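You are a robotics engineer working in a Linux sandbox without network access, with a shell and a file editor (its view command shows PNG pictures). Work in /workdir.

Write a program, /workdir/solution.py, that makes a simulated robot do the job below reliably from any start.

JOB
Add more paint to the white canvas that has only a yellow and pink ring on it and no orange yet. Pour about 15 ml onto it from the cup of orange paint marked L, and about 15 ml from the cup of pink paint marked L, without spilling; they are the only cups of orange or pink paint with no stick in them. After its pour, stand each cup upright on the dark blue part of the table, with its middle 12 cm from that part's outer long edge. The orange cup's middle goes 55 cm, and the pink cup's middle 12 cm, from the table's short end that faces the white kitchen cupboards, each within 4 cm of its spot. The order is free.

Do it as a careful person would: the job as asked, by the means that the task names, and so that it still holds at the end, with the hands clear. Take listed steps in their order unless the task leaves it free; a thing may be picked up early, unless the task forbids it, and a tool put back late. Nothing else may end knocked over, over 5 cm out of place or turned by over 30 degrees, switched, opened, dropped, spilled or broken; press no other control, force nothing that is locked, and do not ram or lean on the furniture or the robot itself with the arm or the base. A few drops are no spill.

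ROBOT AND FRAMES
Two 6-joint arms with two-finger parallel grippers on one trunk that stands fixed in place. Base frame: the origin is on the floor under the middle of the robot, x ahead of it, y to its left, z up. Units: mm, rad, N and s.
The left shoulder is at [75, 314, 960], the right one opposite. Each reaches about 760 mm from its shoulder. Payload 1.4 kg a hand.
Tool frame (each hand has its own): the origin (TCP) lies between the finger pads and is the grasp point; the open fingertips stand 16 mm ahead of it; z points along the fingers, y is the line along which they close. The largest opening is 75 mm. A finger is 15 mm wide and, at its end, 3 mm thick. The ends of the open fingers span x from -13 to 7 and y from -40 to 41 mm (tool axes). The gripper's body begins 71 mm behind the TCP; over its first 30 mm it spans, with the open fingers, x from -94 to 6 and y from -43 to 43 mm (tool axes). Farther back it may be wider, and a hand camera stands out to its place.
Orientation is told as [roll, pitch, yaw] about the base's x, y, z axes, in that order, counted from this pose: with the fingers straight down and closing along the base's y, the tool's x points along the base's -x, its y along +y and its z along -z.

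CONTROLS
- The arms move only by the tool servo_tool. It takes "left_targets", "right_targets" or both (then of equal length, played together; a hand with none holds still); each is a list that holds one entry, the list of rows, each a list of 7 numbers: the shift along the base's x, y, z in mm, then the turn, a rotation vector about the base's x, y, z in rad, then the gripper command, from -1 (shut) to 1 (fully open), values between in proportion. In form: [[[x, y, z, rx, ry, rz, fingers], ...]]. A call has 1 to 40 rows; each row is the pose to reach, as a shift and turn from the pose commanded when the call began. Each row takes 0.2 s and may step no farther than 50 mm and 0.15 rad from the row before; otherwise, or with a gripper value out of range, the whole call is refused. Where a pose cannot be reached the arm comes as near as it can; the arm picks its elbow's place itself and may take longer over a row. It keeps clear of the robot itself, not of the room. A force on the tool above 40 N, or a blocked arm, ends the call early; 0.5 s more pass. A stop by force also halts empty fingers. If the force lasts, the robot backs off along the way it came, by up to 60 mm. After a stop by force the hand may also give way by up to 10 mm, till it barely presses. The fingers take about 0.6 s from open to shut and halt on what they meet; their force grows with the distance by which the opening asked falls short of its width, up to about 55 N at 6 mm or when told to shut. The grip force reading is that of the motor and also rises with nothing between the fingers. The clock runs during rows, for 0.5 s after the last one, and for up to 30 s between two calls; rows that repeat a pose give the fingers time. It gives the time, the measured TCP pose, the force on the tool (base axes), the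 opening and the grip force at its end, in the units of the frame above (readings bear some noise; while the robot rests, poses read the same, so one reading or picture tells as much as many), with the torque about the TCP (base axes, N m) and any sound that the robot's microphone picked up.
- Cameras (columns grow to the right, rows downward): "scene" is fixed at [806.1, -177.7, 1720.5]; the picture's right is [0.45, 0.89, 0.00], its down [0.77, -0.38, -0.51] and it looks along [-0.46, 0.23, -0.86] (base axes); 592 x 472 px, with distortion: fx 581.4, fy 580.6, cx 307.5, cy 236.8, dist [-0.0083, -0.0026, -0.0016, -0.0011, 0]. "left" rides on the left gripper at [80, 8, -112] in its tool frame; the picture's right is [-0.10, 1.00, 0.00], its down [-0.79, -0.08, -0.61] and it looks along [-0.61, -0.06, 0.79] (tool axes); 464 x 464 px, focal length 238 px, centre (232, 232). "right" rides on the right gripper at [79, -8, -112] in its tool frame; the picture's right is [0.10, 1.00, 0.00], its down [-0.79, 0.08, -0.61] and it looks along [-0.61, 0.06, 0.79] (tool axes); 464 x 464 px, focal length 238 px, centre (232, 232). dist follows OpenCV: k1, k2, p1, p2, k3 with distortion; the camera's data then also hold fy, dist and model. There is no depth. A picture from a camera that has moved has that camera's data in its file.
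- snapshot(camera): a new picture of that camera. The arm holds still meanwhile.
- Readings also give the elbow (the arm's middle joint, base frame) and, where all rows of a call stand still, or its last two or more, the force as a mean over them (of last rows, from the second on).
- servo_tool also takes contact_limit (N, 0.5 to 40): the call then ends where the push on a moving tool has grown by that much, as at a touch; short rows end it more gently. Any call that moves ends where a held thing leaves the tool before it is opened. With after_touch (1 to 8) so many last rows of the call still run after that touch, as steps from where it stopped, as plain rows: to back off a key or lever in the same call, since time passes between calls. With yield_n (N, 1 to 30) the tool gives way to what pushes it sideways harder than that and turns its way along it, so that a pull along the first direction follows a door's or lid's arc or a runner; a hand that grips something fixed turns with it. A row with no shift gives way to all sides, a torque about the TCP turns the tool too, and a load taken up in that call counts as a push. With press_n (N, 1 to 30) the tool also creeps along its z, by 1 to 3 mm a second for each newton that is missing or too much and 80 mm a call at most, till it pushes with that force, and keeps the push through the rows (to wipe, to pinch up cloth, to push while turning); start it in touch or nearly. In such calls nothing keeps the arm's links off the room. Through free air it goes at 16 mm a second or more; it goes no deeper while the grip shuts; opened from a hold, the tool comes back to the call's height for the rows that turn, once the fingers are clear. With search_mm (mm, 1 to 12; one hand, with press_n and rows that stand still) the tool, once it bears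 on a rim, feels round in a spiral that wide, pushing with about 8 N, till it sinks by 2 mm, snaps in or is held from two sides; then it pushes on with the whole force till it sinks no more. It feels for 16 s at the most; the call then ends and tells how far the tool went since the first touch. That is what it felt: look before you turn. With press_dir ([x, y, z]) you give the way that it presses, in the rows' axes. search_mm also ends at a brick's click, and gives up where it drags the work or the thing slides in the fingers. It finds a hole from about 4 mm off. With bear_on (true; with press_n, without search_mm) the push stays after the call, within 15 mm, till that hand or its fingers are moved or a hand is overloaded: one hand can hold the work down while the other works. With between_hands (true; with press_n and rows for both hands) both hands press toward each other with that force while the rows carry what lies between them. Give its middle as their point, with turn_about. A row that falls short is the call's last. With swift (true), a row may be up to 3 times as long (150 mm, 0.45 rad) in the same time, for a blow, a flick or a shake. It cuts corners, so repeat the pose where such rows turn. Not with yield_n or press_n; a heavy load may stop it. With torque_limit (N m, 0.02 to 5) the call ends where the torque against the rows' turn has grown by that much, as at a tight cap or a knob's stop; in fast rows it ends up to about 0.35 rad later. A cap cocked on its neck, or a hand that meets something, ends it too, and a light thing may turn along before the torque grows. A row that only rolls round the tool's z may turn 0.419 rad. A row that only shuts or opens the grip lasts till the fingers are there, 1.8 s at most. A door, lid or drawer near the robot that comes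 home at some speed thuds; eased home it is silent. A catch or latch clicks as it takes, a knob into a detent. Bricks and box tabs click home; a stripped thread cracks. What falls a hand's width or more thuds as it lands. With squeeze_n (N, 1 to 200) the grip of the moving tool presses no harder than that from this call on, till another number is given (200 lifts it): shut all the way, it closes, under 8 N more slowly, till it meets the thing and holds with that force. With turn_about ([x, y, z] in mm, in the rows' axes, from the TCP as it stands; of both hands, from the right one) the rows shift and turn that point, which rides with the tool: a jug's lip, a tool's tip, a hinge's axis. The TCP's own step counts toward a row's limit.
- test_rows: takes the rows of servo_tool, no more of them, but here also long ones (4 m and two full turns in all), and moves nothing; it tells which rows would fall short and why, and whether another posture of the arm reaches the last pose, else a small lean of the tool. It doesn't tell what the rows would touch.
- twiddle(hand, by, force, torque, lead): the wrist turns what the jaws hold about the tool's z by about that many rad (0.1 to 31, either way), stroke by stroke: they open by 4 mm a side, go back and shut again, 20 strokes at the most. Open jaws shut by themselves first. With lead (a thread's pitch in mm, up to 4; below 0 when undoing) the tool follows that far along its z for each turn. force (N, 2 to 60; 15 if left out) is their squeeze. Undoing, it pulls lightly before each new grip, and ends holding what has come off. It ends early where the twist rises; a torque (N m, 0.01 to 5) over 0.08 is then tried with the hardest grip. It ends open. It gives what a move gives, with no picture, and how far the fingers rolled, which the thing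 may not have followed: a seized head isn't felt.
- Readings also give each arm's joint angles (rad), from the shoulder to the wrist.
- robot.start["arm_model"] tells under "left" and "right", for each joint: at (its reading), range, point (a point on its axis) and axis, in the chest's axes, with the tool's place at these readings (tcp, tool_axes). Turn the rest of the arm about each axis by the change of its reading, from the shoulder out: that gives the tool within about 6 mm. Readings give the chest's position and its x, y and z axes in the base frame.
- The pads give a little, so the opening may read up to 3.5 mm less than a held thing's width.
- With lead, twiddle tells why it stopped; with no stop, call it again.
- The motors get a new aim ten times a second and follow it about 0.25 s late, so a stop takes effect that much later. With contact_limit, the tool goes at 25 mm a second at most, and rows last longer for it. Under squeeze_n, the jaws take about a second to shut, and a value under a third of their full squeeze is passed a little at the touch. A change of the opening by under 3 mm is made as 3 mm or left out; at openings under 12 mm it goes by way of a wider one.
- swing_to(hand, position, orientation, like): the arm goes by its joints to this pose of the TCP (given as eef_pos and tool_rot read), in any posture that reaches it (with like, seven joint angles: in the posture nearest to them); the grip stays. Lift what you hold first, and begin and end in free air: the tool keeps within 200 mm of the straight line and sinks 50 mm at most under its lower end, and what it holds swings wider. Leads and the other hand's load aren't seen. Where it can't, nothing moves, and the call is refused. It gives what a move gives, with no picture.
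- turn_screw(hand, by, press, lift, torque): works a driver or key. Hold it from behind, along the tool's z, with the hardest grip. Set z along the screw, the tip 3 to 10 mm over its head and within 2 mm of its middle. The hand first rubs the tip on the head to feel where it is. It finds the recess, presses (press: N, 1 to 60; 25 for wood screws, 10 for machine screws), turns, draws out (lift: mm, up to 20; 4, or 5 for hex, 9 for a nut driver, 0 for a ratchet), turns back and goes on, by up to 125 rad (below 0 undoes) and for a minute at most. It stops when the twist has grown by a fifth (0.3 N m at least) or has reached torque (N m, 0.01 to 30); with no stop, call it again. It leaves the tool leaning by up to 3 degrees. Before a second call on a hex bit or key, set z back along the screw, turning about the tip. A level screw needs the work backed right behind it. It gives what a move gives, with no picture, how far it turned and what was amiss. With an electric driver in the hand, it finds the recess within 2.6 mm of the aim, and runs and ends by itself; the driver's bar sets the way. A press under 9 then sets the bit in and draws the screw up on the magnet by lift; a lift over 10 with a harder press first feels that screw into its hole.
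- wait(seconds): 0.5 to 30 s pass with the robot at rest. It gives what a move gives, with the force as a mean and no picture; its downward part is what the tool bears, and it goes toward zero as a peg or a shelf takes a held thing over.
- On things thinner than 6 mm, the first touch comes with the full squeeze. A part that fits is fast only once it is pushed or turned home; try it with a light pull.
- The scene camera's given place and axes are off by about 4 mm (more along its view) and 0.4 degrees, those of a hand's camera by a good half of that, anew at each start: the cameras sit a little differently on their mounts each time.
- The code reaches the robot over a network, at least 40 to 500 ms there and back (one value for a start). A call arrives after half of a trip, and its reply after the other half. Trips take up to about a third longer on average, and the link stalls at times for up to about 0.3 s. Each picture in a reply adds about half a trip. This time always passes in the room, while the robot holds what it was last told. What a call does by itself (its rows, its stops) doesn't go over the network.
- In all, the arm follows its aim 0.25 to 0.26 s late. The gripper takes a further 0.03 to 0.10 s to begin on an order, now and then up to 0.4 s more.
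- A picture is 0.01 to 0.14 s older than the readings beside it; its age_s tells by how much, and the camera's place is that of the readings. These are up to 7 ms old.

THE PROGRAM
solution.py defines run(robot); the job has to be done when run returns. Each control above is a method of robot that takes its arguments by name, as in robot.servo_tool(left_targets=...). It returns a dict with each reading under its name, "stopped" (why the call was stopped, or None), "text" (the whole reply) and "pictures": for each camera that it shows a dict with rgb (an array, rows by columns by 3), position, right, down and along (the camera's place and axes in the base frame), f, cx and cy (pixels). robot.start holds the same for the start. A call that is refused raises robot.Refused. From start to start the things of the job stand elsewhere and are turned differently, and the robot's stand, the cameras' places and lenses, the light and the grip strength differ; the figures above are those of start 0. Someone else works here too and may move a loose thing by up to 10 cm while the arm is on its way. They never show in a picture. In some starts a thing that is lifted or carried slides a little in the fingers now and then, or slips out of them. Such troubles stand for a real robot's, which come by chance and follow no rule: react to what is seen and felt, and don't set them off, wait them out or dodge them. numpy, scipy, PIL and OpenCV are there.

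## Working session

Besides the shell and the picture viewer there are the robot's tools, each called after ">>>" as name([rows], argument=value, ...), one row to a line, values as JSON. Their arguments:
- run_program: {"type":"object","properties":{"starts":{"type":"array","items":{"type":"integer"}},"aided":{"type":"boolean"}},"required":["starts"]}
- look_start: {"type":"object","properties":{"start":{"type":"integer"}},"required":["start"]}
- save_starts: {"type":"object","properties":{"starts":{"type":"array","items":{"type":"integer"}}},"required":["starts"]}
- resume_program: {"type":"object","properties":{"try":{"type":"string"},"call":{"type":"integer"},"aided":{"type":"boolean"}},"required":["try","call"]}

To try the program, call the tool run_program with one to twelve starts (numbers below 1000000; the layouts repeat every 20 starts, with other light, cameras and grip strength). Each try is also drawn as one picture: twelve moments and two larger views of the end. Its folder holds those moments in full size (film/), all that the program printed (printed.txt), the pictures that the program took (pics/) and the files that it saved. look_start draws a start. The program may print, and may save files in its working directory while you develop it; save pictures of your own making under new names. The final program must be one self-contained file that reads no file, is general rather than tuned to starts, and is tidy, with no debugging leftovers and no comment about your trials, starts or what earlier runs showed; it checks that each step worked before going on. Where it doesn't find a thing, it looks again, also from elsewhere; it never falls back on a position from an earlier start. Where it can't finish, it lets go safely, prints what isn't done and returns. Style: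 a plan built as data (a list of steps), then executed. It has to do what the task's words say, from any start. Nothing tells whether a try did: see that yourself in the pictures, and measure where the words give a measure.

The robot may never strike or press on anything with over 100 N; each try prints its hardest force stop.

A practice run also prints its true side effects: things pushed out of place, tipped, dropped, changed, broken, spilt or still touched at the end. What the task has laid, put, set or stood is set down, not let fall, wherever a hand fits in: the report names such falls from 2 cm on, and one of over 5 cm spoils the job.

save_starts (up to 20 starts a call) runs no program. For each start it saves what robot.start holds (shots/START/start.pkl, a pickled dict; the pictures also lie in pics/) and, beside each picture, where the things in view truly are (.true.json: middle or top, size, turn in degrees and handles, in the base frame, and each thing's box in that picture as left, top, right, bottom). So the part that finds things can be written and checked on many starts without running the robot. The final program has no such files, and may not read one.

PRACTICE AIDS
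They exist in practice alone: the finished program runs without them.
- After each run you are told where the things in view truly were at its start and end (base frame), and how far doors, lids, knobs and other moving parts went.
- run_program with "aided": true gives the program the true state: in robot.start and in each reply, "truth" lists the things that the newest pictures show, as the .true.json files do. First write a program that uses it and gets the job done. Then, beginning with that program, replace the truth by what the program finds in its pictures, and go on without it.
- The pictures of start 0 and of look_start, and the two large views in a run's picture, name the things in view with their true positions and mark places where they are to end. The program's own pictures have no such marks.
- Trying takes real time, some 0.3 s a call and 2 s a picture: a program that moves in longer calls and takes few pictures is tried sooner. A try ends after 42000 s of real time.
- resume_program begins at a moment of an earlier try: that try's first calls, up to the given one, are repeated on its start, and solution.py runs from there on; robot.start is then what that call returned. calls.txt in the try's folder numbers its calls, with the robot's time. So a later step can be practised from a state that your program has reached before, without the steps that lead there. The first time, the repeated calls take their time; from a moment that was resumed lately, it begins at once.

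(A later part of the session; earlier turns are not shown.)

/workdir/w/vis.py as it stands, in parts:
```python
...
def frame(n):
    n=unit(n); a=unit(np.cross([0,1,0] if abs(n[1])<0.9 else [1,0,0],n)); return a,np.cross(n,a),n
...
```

View /workdir/w/a.png

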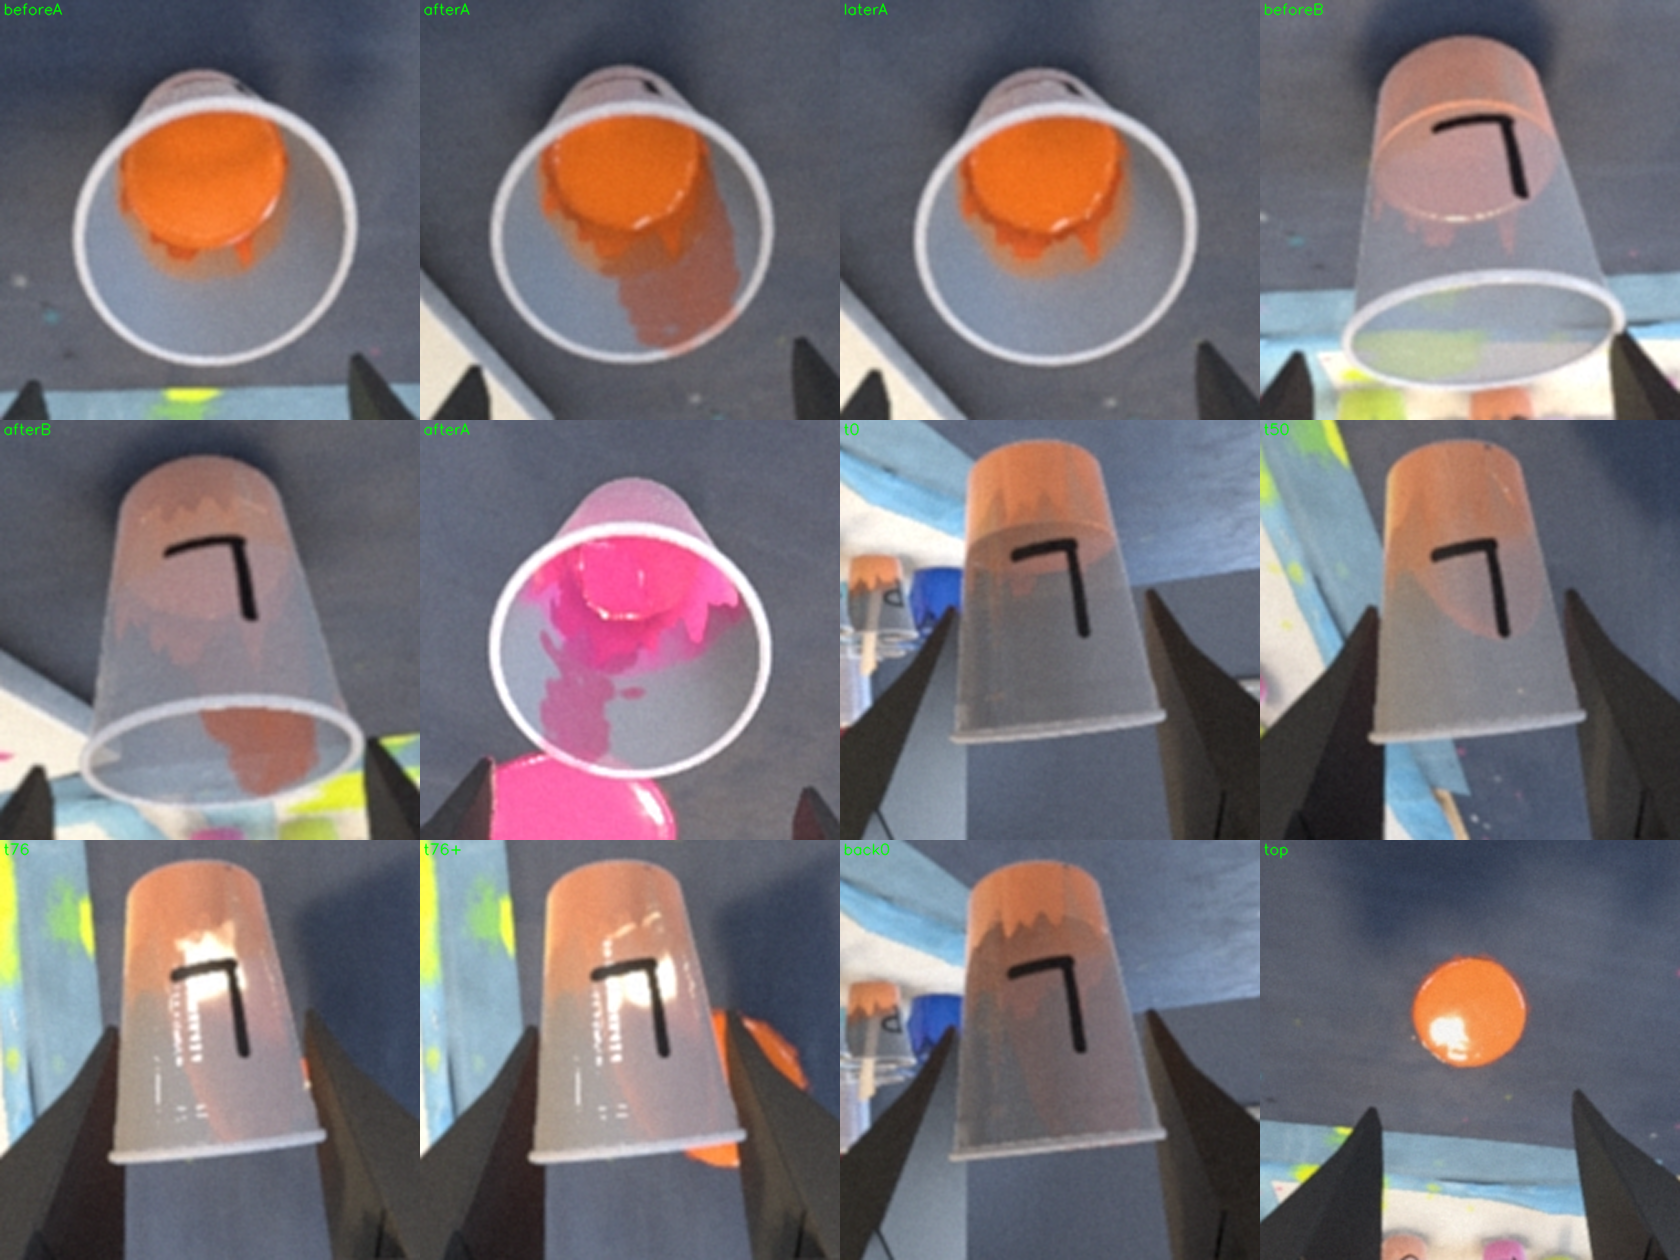

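```bash
cd /workdir; mkdir -p src; cat > src/a_head.py <<'EOF'
"""Pour about 15 ml of pink and of orange paint onto the ring canvas, then stand each cup on its spot.

Units are mm, rad (unless a name says degrees), ml and s; places are in the robot's base frame.
"""
from dataclasses import dataclass, field

import cv2
import numpy as np
from scipy.ndimage import map_coordinates, maximum_filter
from scipy.optimize import least_squares
from scipy.spatial.transform import Rotation

TABLE_Z = 800.0
CANVAS_HALF = np.array([127.0, 101.5])
CANVAS_Z = TABLE_Z + 17.5
CUP_HEIGHT = 69.0          # from the foot to the middle of the rolled rim
RIM_R = 31.75              # middle line of the rolled rim
MOUTH_R, FOOT_R = 30.7, 21.3
UP = np.array([0.0, 0.0, 1.0])
HUES = {"pink": (305, 352), "orange": (8, 31), "yellow": (48, 85)}


class Failed(Exception):
    """A step that could not be done."""


# ---------------------------------------------------------------- geometry

def unit(v):
    v = np.asarray(v, float)
    return v / np.linalg.norm(v)


def turn(rotvec):
    return Rotation.from_rotvec(rotvec).as_matrix()


def rotvec_of(matrix):
    return Rotation.from_matrix(matrix).as_rotvec()


def heading(angle):
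    return np.array([np.cos(angle), np.sin(angle), 0.0])


def angle_between(a, b):
    return np.arccos(np.clip(unit(a) @ unit(b), -1.0, 1.0))


def across(axis):
    """Two unit vectors square to the axis and to each other."""
    a = unit(np.cross([0, 1, 0] if abs(axis[1]) < 0.9 else [1, 0, 0], axis))
    return a, np.cross(axis, a)


def circle(centre, axis, radius, count=72):
    a, b = across(axis)
    t = np.arange(count)[:, None] * 2 * np.pi / count
    return np.asarray(centre)[..., None, :] + radius * (np.cos(t) * a + np.sin(t) * b)


def curve_normals(pixels):
    """Unit normals of a closed curve of pixels."""
    t = np.roll(pixels, -1, -2) - np.roll(pixels, 1, -2)
    t /= np.linalg.norm(t, axis=-1, keepdims=True) + 1e-9
    return np.stack([t[..., 1], -t[..., 0]], -1)


def plane_grid(xs, ys, z):
    x, y = np.meshgrid(xs, ys, indexing="ij")
    return np.stack([x, y, np.full(x.shape, float(z))], -1)


def wall_radius(depth):
    """The cup's radius at this depth under its rim."""
    return MOUTH_R - (MOUTH_R - FOOT_R) * depth / CUP_HEIGHT


# ---------------------------------------------------------------- pictures

class View:
    """A picture together with the camera that took it."""

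    def __init__(self, picture):
        self.rgb = np.asarray(picture["rgb"], np.float32)
        self.white = self.rgb.min(2)
        self.position = np.array(picture["position"], float)
        u, _, vt = np.linalg.svd(np.array([picture[k] for k in ("right", "down", "along")], float))
        self.axes = u @ vt
        self.focal = np.array([picture["f"], picture.get("fy", picture["f"])], float)
        self.centre = np.array([picture["cx"], picture["cy"]], float) - 0.5
        self.dist = np.array(picture.get("dist", np.zeros(5)), float)

    def project(self, points):
        q = (np.asarray(points, float) - self.position) @ self.axes.T
        depth = np.maximum(q[..., 2], 1e-3)
        x, y = q[..., 0] / depth, q[..., 1] / depth
        k1, k2, p1, p2, k3 = self.dist
        r2 = np.minimum(x * x + y * y, 2.5)
        gain = 1 + r2 * (k1 + r2 * (k2 + r2 * k3))
        xt, yt = np.clip(x, -2, 2), np.clip(y, -2, 2)
        u = x * gain + 2 * p1 * xt * yt + p2 * (r2 + 2 * xt * xt)
        v = y * gain + p1 * (r2 + 2 * yt * yt) + 2 * p2 * xt * yt
        return np.stack([u, v], -1) * self.focal + self.centre

    def scale(self, points):
        """Pixels to the millimetre at these points."""
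        return self.focal[0] / np.maximum((np.asarray(points) - self.position) @ self.axes[2], 1.0)

    def colours(self, pixels):
        """Colours at the pixels; NaN outside the picture."""
        return np.stack([sample(self.rgb[..., k], pixels) for k in range(3)], -1)


def sample(channel, pixels):
    return map_coordinates(channel, [pixels[..., 1], pixels[..., 0]], order=1, cval=np.nan)


def paint_mask(rgb, colour, saturation=0.35):
    flat = np.nan_to_num(rgb).reshape(-1, 1, 3).astype(np.float32) / 255
    hue, sat, value = cv2.cvtColor(flat, cv2.COLOR_RGB2HSV).reshape(-1, 3).T
    low, high = HUES[colour]
    return ((hue > low) & (hue < high) & (sat > saturation) & (value > 0.2)).reshape(rgb.shape[:-1])


EOF
cat > src/b_find.py <<'EOF'
# ---------------------------------------------------------------- finding the table

@dataclass
class Table:
    corner: np.ndarray     # where the dark part's outer long edge meets the short end
    yaw: float

    def place(self, from_edge, from_end):
        return self.corner + from_edge * heading(self.yaw) + from_end * heading(self.yaw + np.pi / 2)

    def distances(self, point):
        """How far a point lies from the long edge and from the short end."""
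        offset = point - self.corner
        return np.array([offset @ heading(self.yaw), offset @ heading(self.yaw + np.pi / 2)])


def find_table(views):
    """The corner of the dark blue part, from the steps in colour along its two edges."""
    step, reach = 2.0, 6
    xs, ys = np.arange(100, 720, step), np.arange(-560, 520, step)
    best = (0.0, None)
    for yaw in np.radians(np.arange(-12, 12.1, 0.5)):
        points = plane_grid(xs, ys, TABLE_Z) @ turn(yaw * UP).T
        edge, end = 0.0, 0.0
        for view in views:
            uv = view.project(points).astype(np.float32)
            rgb = cv2.remap(view.rgb, uv[..., 0], uv[..., 1], cv2.INTER_LINEAR, borderValue=(np.nan,) * 3)
            rgb = cv2.blur(rgb, (3, 3)) + 4
            look = np.stack([np.log(rgb[..., 2] / rgb[..., 0]) / 0.08, np.log(rgb.mean(-1)) / 0.3], -1)
            blue = (look[..., 0] > 1.5) & (rgb.mean(-1) < 150)
            if blue.sum() < 2000:
                continue
            top = np.nan_to_num(np.exp(-0.25 * ((look - np.median(look[blue], 0)) ** 2).sum(-1)))
            steps = []
            for axis in (0, 1):
                jump = np.linalg.norm(np.roll(look, -2, axis) - np.roll(look, 2, axis), axis=-1)
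                steps.append(np.nan_to_num(np.tanh(jump / 2)) * np.roll(top, -reach, axis)
                             * (1 - 0.7 * np.roll(top, reach, axis)))
            edge, end = np.maximum(edge, steps[0]), np.maximum(end, steps[1])
        if np.isscalar(edge):
            continue
        # Mean support of 600 mm of long edge and of 260 mm of short end, starting at each corner.
        edge = cv2.blur(edge, (300, 1), anchor=(0, 0), borderType=cv2.BORDER_CONSTANT)
        end = cv2.blur(end, (1, 130), anchor=(0, 0), borderType=cv2.BORDER_CONSTANT)
        score = cv2.blur(np.sqrt(np.abs(edge * end)), (3, 3))[:180, :260]
        i, j = np.unravel_index(score.argmax(), score.shape)
        if score[i, j] > best[0]:
            best = (score[i, j], Table(points[i, j], yaw))
    return best


# ---------------------------------------------------------------- finding the canvas

@dataclass
class Canvas:
    centre: np.ndarray     # middle of its top face
    yaw: float             # of its long side

    def points(self, local):
        """Base-frame places of points given along and across the top face."""
        local = np.asarray(local, float)
        return (self.centre + local[..., :1] * heading(self.yaw)
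                + local[..., 1:] * heading(self.yaw + np.pi / 2))

    def local(self, point):
        offset = point - self.centre
        return np.array([offset @ heading(self.yaw), offset @ heading(self.yaw + np.pi / 2)])

    def gap(self, point):
        """Level distance from a point to the canvas."""
        return np.linalg.norm(np.maximum(np.abs(self.local(point)) - CANVAS_HALF, 0))


def canvas_outline(canvas, eye, count=24):
    """Points on the canvas's outline as seen from the eye, and their outward directions."""
    t = np.linspace(-0.88, 0.88, count)[:, None]
    points, outward = [], []
    for side in np.array([[1, 0], [0, 1], [-1, 0], [0, -1]]):
        line = canvas.points((side + t * side[::-1]) * CANVAS_HALF)
        normal = canvas.points(side) - canvas.centre
        if (eye - line[0]) @ normal > 0:
            line = line - (CANVAS_Z - TABLE_Z - 1) * UP
        points.append(line)
        outward.append(np.tile(normal, (count, 1)))
    return np.concatenate(points), np.concatenate(outward)


def outline_contrast(view, canvas, shifts, band):
    """For each shift of the canvas, how much brighter it is just inside its outline than outside."""
    points, outward = canvas_outline(canvas, view.position, 12)
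    points = points + shifts[:, None]
    inner = sample(view.rgb[..., 0], view.project(points - band * outward))
    outer = sample(view.rgb[..., 0], view.project(points + band * outward))
    return np.nan_to_num(np.clip((inner - outer) / (inner + outer + 10), -0.2, 0.3)).mean(-1) / 0.3


def find_canvas(view):
    """The white canvas around a ring of yellow and pink paint, or None."""
    grid = plane_grid(np.arange(120, 760, 3.0), np.arange(-450, 550, 3.0), CANVAS_Z)
    rgb = view.colours(view.project(grid))
    yellow, pink = paint_mask(rgb, "yellow", 0.22), paint_mask(rgb, "pink", 0.15)
    radius = np.hypot(*np.mgrid[-30:31, -30:31]) * 3.0
    outer, inner = ((radius > 50) & (radius < 70)).astype(np.float32), (radius < 52).astype(np.float32)
    ring = (cv2.filter2D(yellow.astype(np.float32), -1, outer / outer.sum())
            * np.minimum(cv2.filter2D(pink.astype(np.float32), -1, inner / inner.sum()) + 0.1, 0.4) / 0.4)
    if ring.max() < 0.15:
        return None
    canvas = Canvas(grid[np.unravel_index(ring.argmax(), ring.shape)], 0.0)
    for span, pitch, turns, band in ((30, 6, np.arange(0, 180, 4), 9), (6, 1.5, np.arange(-4, 4.1, 1), 4)):
        offsets = np.arange(-span, span + 0.1, pitch)
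        shifts = plane_grid(offsets, offsets, 0).reshape(-1, 3)
        yaws = canvas.yaw + np.radians(turns)
        scores = np.array([outline_contrast(view, Canvas(canvas.centre, yaw), shifts, band) for yaw in yaws])
        i, j = np.unravel_index(scores.argmax(), scores.shape)
        canvas = Canvas(canvas.centre + shifts[j], yaws[i])
    return canvas if scores.max() > 0.45 else None


# ---------------------------------------------------------------- finding cups

@dataclass
class Rim:
    centre: np.ndarray
    axis: np.ndarray
    support: float = 0.0   # share of the ring that the picture bears out


def ridge(view, pixels, normals, width):
    """How much whiter the pixels are than their neighbours on both sides."""
    middle = sample(view.white, pixels)
    a, b = sample(view.white, pixels + width * normals), sample(view.white, pixels - width * normals)
    return np.nan_to_num((middle - 0.7 * np.maximum(a, b) - 0.3 * np.minimum(a, b)) / (middle + 25))


def rim_scores(view, centres, axis):
    pixels = view.project(circle(centres, axis, RIM_R, 32))
    width = np.maximum(2.0, 2.4 * view.scale(centres))[:, None, None]
    return np.clip(ridge(view, pixels, curve_normals(pixels), width), 0, 0.12).mean(-1) / 0.12


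def fit_rim(view, rim, lean=0.1):
    """Fits the rim's ring to the picture; lean is how far its axis may be expected to differ."""
    centre, axis, count = rim.centre, rim.axis, 120
    t = np.arange(count)[:, None] * 2 * np.pi / count
    for reach in (4.0, 3.0, 2.5):
        pixels = view.project(circle(centre, axis, RIM_R, count))
        normals = curve_normals(pixels)
        width = max(2.0, 2.4 * view.scale(centre))
        offsets = np.arange(-reach, reach + 0.01, 0.25)
        profile = ridge(view, pixels[:, None] + offsets[:, None] * normals[:, None], normals[:, None], width)
        peak, at = profile.max(1), profile.argmax(1)
        weight = np.clip(profile - 0.5 * peak[:, None], 0, None) * (np.abs(offsets - offsets[at, None]) < width)
        found = pixels + (weight @ offsets / (weight.sum(1) + 1e-9))[:, None] * normals
        seen = (peak > 0.04) & (at > 0) & (at < len(offsets) - 1)
        if seen.sum() < 20:
            return Rim(centre, axis)
        a, b = across(axis)

        def misfit(x):
            tilt = turn(x[3] * a + x[4] * b)
            ring = centre + x[:3] + RIM_R * (np.cos(t) * a + np.sin(t) * b) @ tilt.T
            return np.r_[((view.project(ring) - found) * normals).sum(1)[seen],
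                         (tilt @ axis - rim.axis) * 0.3 / lean]

        fit = least_squares(misfit, np.zeros(5), loss="soft_l1", f_scale=0.3, x_scale=[1, 1, 1, 0.02, 0.02])
        centre, axis = centre + fit.x[:3], turn(fit.x[3] * a + fit.x[4] * b) @ axis
    return Rim(centre, axis, (np.abs(fit.fun[:-3]) < 0.7).sum() / count)


def paint_shares(view, rim):
    """How much of the cup's lower part shows each colour of paint."""
    points = np.concatenate([circle(rim.centre - depth * rim.axis, rim.axis, radius, 24)
                             for depth in (44, 52, 60, 66) for radius in (8, 15, 20)])
    rgb = view.colours(view.project(points))
    return {colour: paint_mask(rgb, colour, 0.22).mean() for colour in HUES}


def find_cups(view, colour, xs, ys, heights=(0.0,)):
    """Rims of the upright cups with paint of this colour over a grid of places, the clearest first."""
    found = []
    for height in heights:
        grid = plane_grid(xs, ys, TABLE_Z + CUP_HEIGHT + height)
        tinted = paint_mask(view.colours(view.project(grid - 55 * UP)), colour, 0.22).astype(np.float32)
        window = int(30 / (xs[1] - xs[0])) | 1
        likely = cv2.blur(tinted, (window, window)) > 0.04
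        score = np.zeros(likely.shape)
        if likely.any():
            score[likely] = rim_scores(view, grid[likely], UP)
        peaks = (score > 0.3) & (score == maximum_filter(score, window))
        found += zip(score[peaks], grid[peaks])
    rims = []
    for _, centre in sorted(found, key=lambda entry: -entry[0])[:16]:
        if any(angle_between(centre - view.position, rim.centre - view.position)
               < 20 / np.linalg.norm(centre - view.position) for rim in rims):
            continue
        rim = fit_rim(view, Rim(centre, UP), 0.05)
        shares = paint_shares(view, rim)
        if (rim.support > 0.5 and angle_between(rim.axis, UP) < 0.25 and abs(rim.centre[2] - centre[2]) < 50
                and shares[colour] > 0.1 and max(shares, key=shares.get) == colour):
            rims.append(rim)
    return rims


def on_table(view, rim):
    """Where the line of sight to a rim passes the height of a standing cup's rim."""
    sight = rim.centre - view.position
    return view.position + sight * (TABLE_Z + CUP_HEIGHT - view.position[2]) / sight[2]


EOF
cat > w/t9.py <<'EOF'
import pickle,json,time,sys
exec(open('/workdir/src/a_head.py').read()+open('/workdir/src/b_find.py').read())
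np.set_printoptions(precision=0,suppress=True,linewidth=160)
TX={0:(285,-280),1:(285,-380),2:(335,-330),3:(335,-330),4:(235,-330),5:(335,-330),6:(285,-330),7:(235,-280),8:(235,-280),9:(285,-330),10:(285,-280),11:(285,-280),12:(235,-280),13:(235,-330),14:(235,-330),15:(185,-280),16:(335,-330),17:(285,-380),18:(335,-330),19:(285,-280)}
for s in map(int,sys.argv[1:]) if len(sys.argv)>1 else range(20):
    d=pickle.load(open(f'/workdir/shots/{s}/start.pkl','rb'))
    t=json.load(open(f'/workdir/shots/{s}/pics/000_scene.true.json'))['things']
    V=View(d['pictures']['scene']); t0=time.time()
    sc,T=find_table([V]); t1=time.time()
    C=find_canvas(V); ct=[x for x in t if 'ring' in x['name']][0]; t2=time.time()
    cups=[np.array(x['centre']) for x in t if x['name']=='paint cup'][:2]
    o=f"{s} T {sc:.2f} {(T.place(120,120)[:2]-TX[s%20]-120)} {(T.place(120,550)[:2]-TX[s%20]-[120,550])} C {(C.centre-ct['centre'])[:2] if C else None} {(np.degrees(C.yaw)-ct['yaw'])%180-90 if C else 0:.0f} "
    for col,c in zip(('orange','pink'),cups):
        R=find_cups(V,col,np.arange(200,800,2.),np.arange(-480,600,2.))
        R.sort(key=lambda r:on_table(V,r)[0])
        o+=f"{col} n={len(R)} "+(f"{(on_table(V,R[0])-c)[:2]} {R[0].support:.2f} {paint_shares(V,R[0])[col]:.2f} " if R else '')
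    print(o,f'{t1-t0:.1f} {t2-t1:.1f} {time.time()-t2:.1f}')
EOF
python3 w/t9.py
```

```text
0 T 0.51 [-5. 26.] [-5. 26.] C [-8.  2.] 0 orange n=1 [-5.  2.] 1.00 0.96 pink n=2 [-2. -1.] 1.00 0.93  1.2 0.1 0.3
1 T 0.69 [-1.  8.] [-5.  8.] C [-6.  2.] 0 orange n=1 [-5.  0.] 1.00 0.98 pink n=1 [-2.  2.] 1.00 0.84  1.1 0.1 0.2
2 T 0.49 [5. 6.] [9. 6.] C [ 8. -2.] 0 orange n=1 [ 6. -5.] 1.00 0.90 pink n=2 [ 4. -1.] 1.00 0.99  1.1 0.1 0.3
3 T 0.55 [ 5. -2.] [ 1. -2.] C [ 2. -6.] 1 orange n=2 [ 1. -2.] 1.00 0.86 pink n=2 [ 4. -6.] 0.97 0.64  1.0 0.1 0.3
4 T 0.67 [-1. -3.] [-5. -3.] C [ -5. -10.] 0 orange n=1 [-6. -8.] 1.00 0.97 pink n=1 [-2. -8.] 1.00 0.99  1.0 0.1 0.1
5 T 0.54 [-3. 10.] [ 1. 10.] C [-2.  6.] -2 orange n=2 [-0.  6.] 1.00 1.00 pink n=2 [-6.  4.] 1.00 0.93  1.0 0.1 0.3
6 T 0.72 [ 5. 24.] [ 1. 24.] C [ 2. 14.] -1 orange n=3 [ 1. 10.] 0.95 0.59 pink n=2 [ 2. 16.] 1.00 1.00  0.9 0.1 0.3
7 T 0.59 [ 8. 13.] [ 5. 13.] C [6. 2.] 0 orange n=2 [5. 3.] 1.00 0.68 pink n=2 [6. 6.] 1.00 0.53  0.9 0.1 0.3
8 T 0.54 [11.  8.] [11.  8.] C [6. 3.] 0 orange n=2 [9. 6.] 1.00 0.88 pink n=2 [9. 4.] 1.00 0.88  1.0 0.1 0.2
9 T 0.66 [-3. 12.] [ 1. 12.] C [-2.  6.] -1 orange n=1 [1. 7.] 1.00 0.99 pink n=1 [-3.  4.] 1.00 0.56  1.1 0.1 0.2
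10 T 0.60 [12. 28.] [ 8. 28.] C [ 9. 14.] 0 orange n=2 [6. 8.] 0.88 0.11 pink n=1 [ 7. 14.] 0.91 0.61  1.0 0.1 0.2
11 T 0.44 [2. 8.] [5. 8.] C [4. 4.] 0 orange n=2 [2. 4.] 1.00 0.76 pink n=2 [2. 2.] 1.00 0.97  1.0 0.1 0.2
12 T 0.61 [6. 9.] [3. 9.] C [4. 2.] 0 orange n=1 [-0.  8.] 1.00 0.94 pink n=2 [9. 2.] 1.00 0.73  1.0 0.1 0.2
13 T 0.82 [-3. 10.] [-3. 10.] C [-6.  3.] -1 orange n=3 [-4.  3.] 1.00 0.70 pink n=3 [-6.  2.] 1.00 0.88  1.0 0.1 0.6
14 T 0.68 [1. 0.] [1. 0.] C [ 0. -5.] -1 orange n=2 [ 1. -3.] 1.00 0.85 pink n=2 [-2. -5.] 1.00 0.95  1.0 0.1 0.2
15 T 0.66 [ 1. -4.] [ 1. -4.] C [-3. -8.] 0 orange n=2 [ 0. -7.] 0.93 0.42 pink n=3 [ 0. -8.] 1.00 0.80  1.0 0.1 0.5
16 T 0.47 [-3.  4.] [1. 4.] C [0. 0.] -1 orange n=1 [ 2. -2.] 1.00 0.99 pink n=2 [-3. -1.] 1.00 0.89  1.0 0.1 0.2
17 T 0.61 [-9. 85.] [-5. 85.] C [-8. -2.] 0 orange n=2 [-5. -2.] 1.00 1.00 pink n=3 [-9.  0.] 1.00 0.61  1.0 0.1 0.2
18 T 0.63 [1. 6.] [5. 6.] C [4. 1.] -2 orange n=1 [5. 3.] 1.00 0.88 pink n=2 [3. 1.] 1.00 0.91  0.9 0.0 0.2
19 T 0.47 [-0.  2.] [3. 2.] C [0. 1.] -1 orange n=2 [2. 1.] 1.00 0.98 pink n=3 [-2. -3.] 1.00 0.92  1.0 0.1 0.2
```

```bash
cd /workdir; ls; ls src w runs; cat src/a_head.py; cat src/b_find.py
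```

```text
pics
runs
shots
solution.py
src
start0
w
runs:
002_start10
003_start0
004_start0
005_start0
006_start0
007_start0

src:
a_head.py
b_find.py

w:
a.png
b.png
cups.png
devlib.py
e1.py
e2.py
e3.py
e4.py
kin.py
m0.png
m12.png
m18.png
m6.png
mont.py
t1.py
t2.py
t3.py
t4.py
t5.py
t6.py
t7.py
t8.py
t9.py
vis.py
"""Pour about 15 ml of pink and of orange paint onto the ring canvas, then stand each cup on its spot.

Units are mm, rad (unless a name says degrees), ml and s; places are in the robot's base frame.
"""
from dataclasses import dataclass, field

import cv2
import numpy as np
from scipy.ndimage import map_coordinates, maximum_filter
from scipy.optimize import least_squares
from scipy.spatial.transform import Rotation

TABLE_Z = 800.0
CANVAS_HALF = np.array([127.0, 101.5])
CANVAS_Z = TABLE_Z + 17.5
CUP_HEIGHT = 69.0          # from the foot to the middle of the rolled rim
RIM_R = 31.75              # middle line of the rolled rim
MOUTH_R, FOOT_R = 30.7, 21.3
UP = np.array([0.0, 0.0, 1.0])
HUES = {"pink": (305, 352), "orange": (8, 31), "yellow": (48, 85)}


class Failed(Exception):
    """A step that could not be done."""


# ---------------------------------------------------------------- geometry

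def unit(v):
    v = np.asarray(v, float)
    return v / np.linalg.norm(v)


def turn(rotvec):
    return Rotation.from_rotvec(rotvec).as_matrix()


def rotvec_of(matrix):
    return Rotation.from_matrix(matrix).as_rotvec()


def heading(angle):
    return np.array([np.cos(angle), np.sin(angle), 0.0])


def angle_between(a, b):
    return np.arccos(np.clip(unit(a) @ unit(b), -1.0, 1.0))


def across(axis):
    """Two unit vectors square to the axis and to each other."""
    a = unit(np.cross([0, 1, 0] if abs(axis[1]) < 0.9 else [1, 0, 0], axis))
    return a, np.cross(axis, a)


def circle(centre, axis, radius, count=72):
    a, b = across(axis)
    t = np.arange(count)[:, None] * 2 * np.pi / count
    return np.asarray(centre)[..., None, :] + radius * (np.cos(t) * a + np.sin(t) * b)


def curve_normals(pixels):
    """Unit normals of a closed curve of pixels."""
    t = np.roll(pixels, -1, -2) - np.roll(pixels, 1, -2)
    t /= np.linalg.norm(t, axis=-1, keepdims=True) + 1e-9
    return np.stack([t[..., 1], -t[..., 0]], -1)


def plane_grid(xs, ys, z):
    x, y = np.meshgrid(xs, ys, indexing="ij")
    return np.stack([x, y, np.full(x.shape, float(z))], -1)


def wall_radius(depth):
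    """The cup's radius at this depth under its rim."""
    return MOUTH_R - (MOUTH_R - FOOT_R) * depth / CUP_HEIGHT


# ---------------------------------------------------------------- pictures

class View:
    """A picture together with the camera that took it."""

    def __init__(self, picture):
        self.rgb = np.asarray(picture["rgb"], np.float32)
        self.white = self.rgb.min(2)
        self.position = np.array(picture["position"], float)
        u, _, vt = np.linalg.svd(np.array([picture[k] for k in ("right", "down", "along")], float))
        self.axes = u @ vt
        self.focal = np.array([picture["f"], picture.get("fy", picture["f"])], float)
        self.centre = np.array([picture["cx"], picture["cy"]], float) - 0.5
        self.dist = np.array(picture.get("dist", np.zeros(5)), float)

    def project(self, points):
        q = (np.asarray(points, float) - self.position) @ self.axes.T
        depth = np.maximum(q[..., 2], 1e-3)
        x, y = q[..., 0] / depth, q[..., 1] / depth
        k1, k2, p1, p2, k3 = self.dist
        r2 = np.minimum(x * x + y * y, 2.5)
        gain = 1 + r2 * (k1 + r2 * (k2 + r2 * k3))
        xt, yt = np.clip(x, -2, 2), np.clip(y, -2, 2)
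        u = x * gain + 2 * p1 * xt * yt + p2 * (r2 + 2 * xt * xt)
        v = y * gain + p1 * (r2 + 2 * yt * yt) + 2 * p2 * xt * yt
        return np.stack([u, v], -1) * self.focal + self.centre

    def scale(self, points):
        """Pixels to the millimetre at these points."""
        return self.focal[0] / np.maximum((np.asarray(points) - self.position) @ self.axes[2], 1.0)

    def colours(self, pixels):
        """Colours at the pixels; NaN outside the picture."""
        return np.stack([sample(self.rgb[..., k], pixels) for k in range(3)], -1)


def sample(channel, pixels):
    return map_coordinates(channel, [pixels[..., 1], pixels[..., 0]], order=1, cval=np.nan)


def paint_mask(rgb, colour, saturation=0.35):
    flat = np.nan_to_num(rgb).reshape(-1, 1, 3).astype(np.float32) / 255
    hue, sat, value = cv2.cvtColor(flat, cv2.COLOR_RGB2HSV).reshape(-1, 3).T
    low, high = HUES[colour]
    return ((hue > low) & (hue < high) & (sat > saturation) & (value > 0.2)).reshape(rgb.shape[:-1])


# ---------------------------------------------------------------- finding the table

@dataclass
class Table:
    corner: np.ndarray     # where the dark part's outer long edge meets the short end
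    yaw: float

    def place(self, from_edge, from_end):
        return self.corner + from_edge * heading(self.yaw) + from_end * heading(self.yaw + np.pi / 2)

    def distances(self, point):
        """How far a point lies from the long edge and from the short end."""
        offset = point - self.corner
        return np.array([offset @ heading(self.yaw), offset @ heading(self.yaw + np.pi / 2)])


def find_table(views):
    """The corner of the dark blue part, from the steps in colour along its two edges."""
    step, reach = 2.0, 6
    xs, ys = np.arange(100, 720, step), np.arange(-560, 520, step)
    best = (0.0, None)
    for yaw in np.radians(np.arange(-12, 12.1, 0.5)):
        points = plane_grid(xs, ys, TABLE_Z) @ turn(yaw * UP).T
        edge, end = 0.0, 0.0
        for view in views:
            uv = view.project(points).astype(np.float32)
            rgb = cv2.remap(view.rgb, uv[..., 0], uv[..., 1], cv2.INTER_LINEAR, borderValue=(np.nan,) * 3)
            rgb = cv2.blur(rgb, (3, 3)) + 4
            look = np.stack([np.log(rgb[..., 2] / rgb[..., 0]) / 0.08, np.log(rgb.mean(-1)) / 0.3], -1)
            blue = (look[..., 0] > 1.5) & (rgb.mean(-1) < 150)
            if blue.sum() < 2000:
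                continue
            top = np.nan_to_num(np.exp(-0.25 * ((look - np.median(look[blue], 0)) ** 2).sum(-1)))
            steps = []
            for axis in (0, 1):
                jump = np.linalg.norm(np.roll(look, -2, axis) - np.roll(look, 2, axis), axis=-1)
                steps.append(np.nan_to_num(np.tanh(jump / 2)) * np.roll(top, -reach, axis)
                             * (1 - 0.7 * np.roll(top, reach, axis)))
            edge, end = np.maximum(edge, steps[0]), np.maximum(end, steps[1])
        if np.isscalar(edge):
            continue
        # Mean support of 600 mm of long edge and of 260 mm of short end, starting at each corner.
        edge = cv2.blur(edge, (300, 1), anchor=(0, 0), borderType=cv2.BORDER_CONSTANT)
        end = cv2.blur(end, (1, 130), anchor=(0, 0), borderType=cv2.BORDER_CONSTANT)
        score = cv2.blur(np.sqrt(np.abs(edge * end)), (3, 3))[:180, :260]
        i, j = np.unravel_index(score.argmax(), score.shape)
        if score[i, j] > best[0]:
            best = (score[i, j], Table(points[i, j], yaw))
    return best


# ---------------------------------------------------------------- finding the canvas

@dataclass
class Canvas:
    centre: np.ndarray     # middle of its top face
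    yaw: float             # of its long side

    def points(self, local):
        """Base-frame places of points given along and across the top face."""
        local = np.asarray(local, float)
        return (self.centre + local[..., :1] * heading(self.yaw)
                + local[..., 1:] * heading(self.yaw + np.pi / 2))

    def local(self, point):
        offset = point - self.centre
        return np.array([offset @ heading(self.yaw), offset @ heading(self.yaw + np.pi / 2)])

    def gap(self, point):
        """Level distance from a point to the canvas."""
        return np.linalg.norm(np.maximum(np.abs(self.local(point)) - CANVAS_HALF, 0))


def canvas_outline(canvas, eye, count=24):
    """Points on the canvas's outline as seen from the eye, and their outward directions."""
    t = np.linspace(-0.88, 0.88, count)[:, None]
    points, outward = [], []
    for side in np.array([[1, 0], [0, 1], [-1, 0], [0, -1]]):
        line = canvas.points((side + t * side[::-1]) * CANVAS_HALF)
        normal = canvas.points(side) - canvas.centre
        if (eye - line[0]) @ normal > 0:
            line = line - (CANVAS_Z - TABLE_Z - 1) * UP
        points.append(line)
        outward.append(np.tile(normal, (count, 1)))
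    return np.concatenate(points), np.concatenate(outward)


def outline_contrast(view, canvas, shifts, band):
    """For each shift of the canvas, how much brighter it is just inside its outline than outside."""
    points, outward = canvas_outline(canvas, view.position, 12)
    points = points + shifts[:, None]
    inner = sample(view.rgb[..., 0], view.project(points - band * outward))
    outer = sample(view.rgb[..., 0], view.project(points + band * outward))
    return np.nan_to_num(np.clip((inner - outer) / (inner + outer + 10), -0.2, 0.3)).mean(-1) / 0.3


def find_canvas(view):
    """The white canvas around a ring of yellow and pink paint, or None."""
    grid = plane_grid(np.arange(120, 760, 3.0), np.arange(-450, 550, 3.0), CANVAS_Z)
    rgb = view.colours(view.project(grid))
    yellow, pink = paint_mask(rgb, "yellow", 0.22), paint_mask(rgb, "pink", 0.15)
    radius = np.hypot(*np.mgrid[-30:31, -30:31]) * 3.0
    outer, inner = ((radius > 50) & (radius < 70)).astype(np.float32), (radius < 52).astype(np.float32)
    ring = (cv2.filter2D(yellow.astype(np.float32), -1, outer / outer.sum())
            * np.minimum(cv2.filter2D(pink.astype(np.float32), -1, inner / inner.sum()) + 0.1, 0.4) / 0.4)
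    if ring.max() < 0.15:
        return None
    canvas = Canvas(grid[np.unravel_index(ring.argmax(), ring.shape)], 0.0)
    for span, pitch, turns, band in ((30, 6, np.arange(0, 180, 4), 9), (6, 1.5, np.arange(-4, 4.1, 1), 4)):
        offsets = np.arange(-span, span + 0.1, pitch)
        shifts = plane_grid(offsets, offsets, 0).reshape(-1, 3)
        yaws = canvas.yaw + np.radians(turns)
        scores = np.array([outline_contrast(view, Canvas(canvas.centre, yaw), shifts, band) for yaw in yaws])
        i, j = np.unravel_index(scores.argmax(), scores.shape)
        canvas = Canvas(canvas.centre + shifts[j], yaws[i])
    return canvas if scores.max() > 0.45 else None


# ---------------------------------------------------------------- finding cups

@dataclass
class Rim:
    centre: np.ndarray
    axis: np.ndarray
    support: float = 0.0   # share of the ring that the picture bears out


def ridge(view, pixels, normals, width):
    """How much whiter the pixels are than their neighbours on both sides."""
    middle = sample(view.white, pixels)
    a, b = sample(view.white, pixels + width * normals), sample(view.white, pixels - width * normals)
    return np.nan_to_num((middle - 0.7 * np.maximum(a, b) - 0.3 * np.minimum(a, b)) / (middle + 25))


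def rim_scores(view, centres, axis):
    pixels = view.project(circle(centres, axis, RIM_R, 32))
    width = np.maximum(2.0, 2.4 * view.scale(centres))[:, None, None]
    return np.clip(ridge(view, pixels, curve_normals(pixels), width), 0, 0.12).mean(-1) / 0.12


def fit_rim(view, rim, lean=0.1):
    """Fits the rim's ring to the picture; lean is how far its axis may be expected to differ."""
    centre, axis, count = rim.centre, rim.axis, 120
    t = np.arange(count)[:, None] * 2 * np.pi / count
    for reach in (4.0, 3.0, 2.5):
        pixels = view.project(circle(centre, axis, RIM_R, count))
        normals = curve_normals(pixels)
        width = max(2.0, 2.4 * view.scale(centre))
        offsets = np.arange(-reach, reach + 0.01, 0.25)
        profile = ridge(view, pixels[:, None] + offsets[:, None] * normals[:, None], normals[:, None], width)
        peak, at = profile.max(1), profile.argmax(1)
        weight = np.clip(profile - 0.5 * peak[:, None], 0, None) * (np.abs(offsets - offsets[at, None]) < width)
        found = pixels + (weight @ offsets / (weight.sum(1) + 1e-9))[:, None] * normals
        seen = (peak > 0.04) & (at > 0) & (at < len(offsets) - 1)
        if seen.sum() < 20:
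            return Rim(centre, axis)
        a, b = across(axis)

        def misfit(x):
            tilt = turn(x[3] * a + x[4] * b)
            ring = centre + x[:3] + RIM_R * (np.cos(t) * a + np.sin(t) * b) @ tilt.T
            return np.r_[((view.project(ring) - found) * normals).sum(1)[seen],
                         (tilt @ axis - rim.axis) * 0.3 / lean]

        fit = least_squares(misfit, np.zeros(5), loss="soft_l1", f_scale=0.3, x_scale=[1, 1, 1, 0.02, 0.02])
        centre, axis = centre + fit.x[:3], turn(fit.x[3] * a + fit.x[4] * b) @ axis
    return Rim(centre, axis, (np.abs(fit.fun[:-3]) < 0.7).sum() / count)


def paint_shares(view, rim):
    """How much of the cup's lower part shows each colour of paint."""
    points = np.concatenate([circle(rim.centre - depth * rim.axis, rim.axis, radius, 24)
                             for depth in (44, 52, 60, 66) for radius in (8, 15, 20)])
    rgb = view.colours(view.project(points))
    return {colour: paint_mask(rgb, colour, 0.22).mean() for colour in HUES}


def find_cups(view, colour, xs, ys, heights=(0.0,)):
    """Rims of the upright cups with paint of this colour over a grid of places, the clearest first."""
    found = []
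    for height in heights:
        grid = plane_grid(xs, ys, TABLE_Z + CUP_HEIGHT + height)
        tinted = paint_mask(view.colours(view.project(grid - 55 * UP)), colour, 0.22).astype(np.float32)
        window = int(30 / (xs[1] - xs[0])) | 1
        likely = cv2.blur(tinted, (window, window)) > 0.04
        score = np.zeros(likely.shape)
        if likely.any():
            score[likely] = rim_scores(view, grid[likely], UP)
        peaks = (score > 0.3) & (score == maximum_filter(score, window))
        found += zip(score[peaks], grid[peaks])
    rims = []
    for _, centre in sorted(found, key=lambda entry: -entry[0])[:16]:
        if any(angle_between(centre - view.position, rim.centre - view.position)
               < 20 / np.linalg.norm(centre - view.position) for rim in rims):
            continue
        rim = fit_rim(view, Rim(centre, UP), 0.05)
        shares = paint_shares(view, rim)
        if (rim.support > 0.5 and angle_between(rim.axis, UP) < 0.25 and abs(rim.centre[2] - centre[2]) < 50
                and shares[colour] > 0.1 and max(shares, key=shares.get) == colour):
            rims.append(rim)
    return rims


def on_table(view, rim):
    """Where the line of sight to a rim passes the height of a standing cup's rim."""
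    sight = rim.centre - view.position
    return view.position + sight * (TABLE_Z + CUP_HEIGHT - view.position[2]) / sight[2]
```

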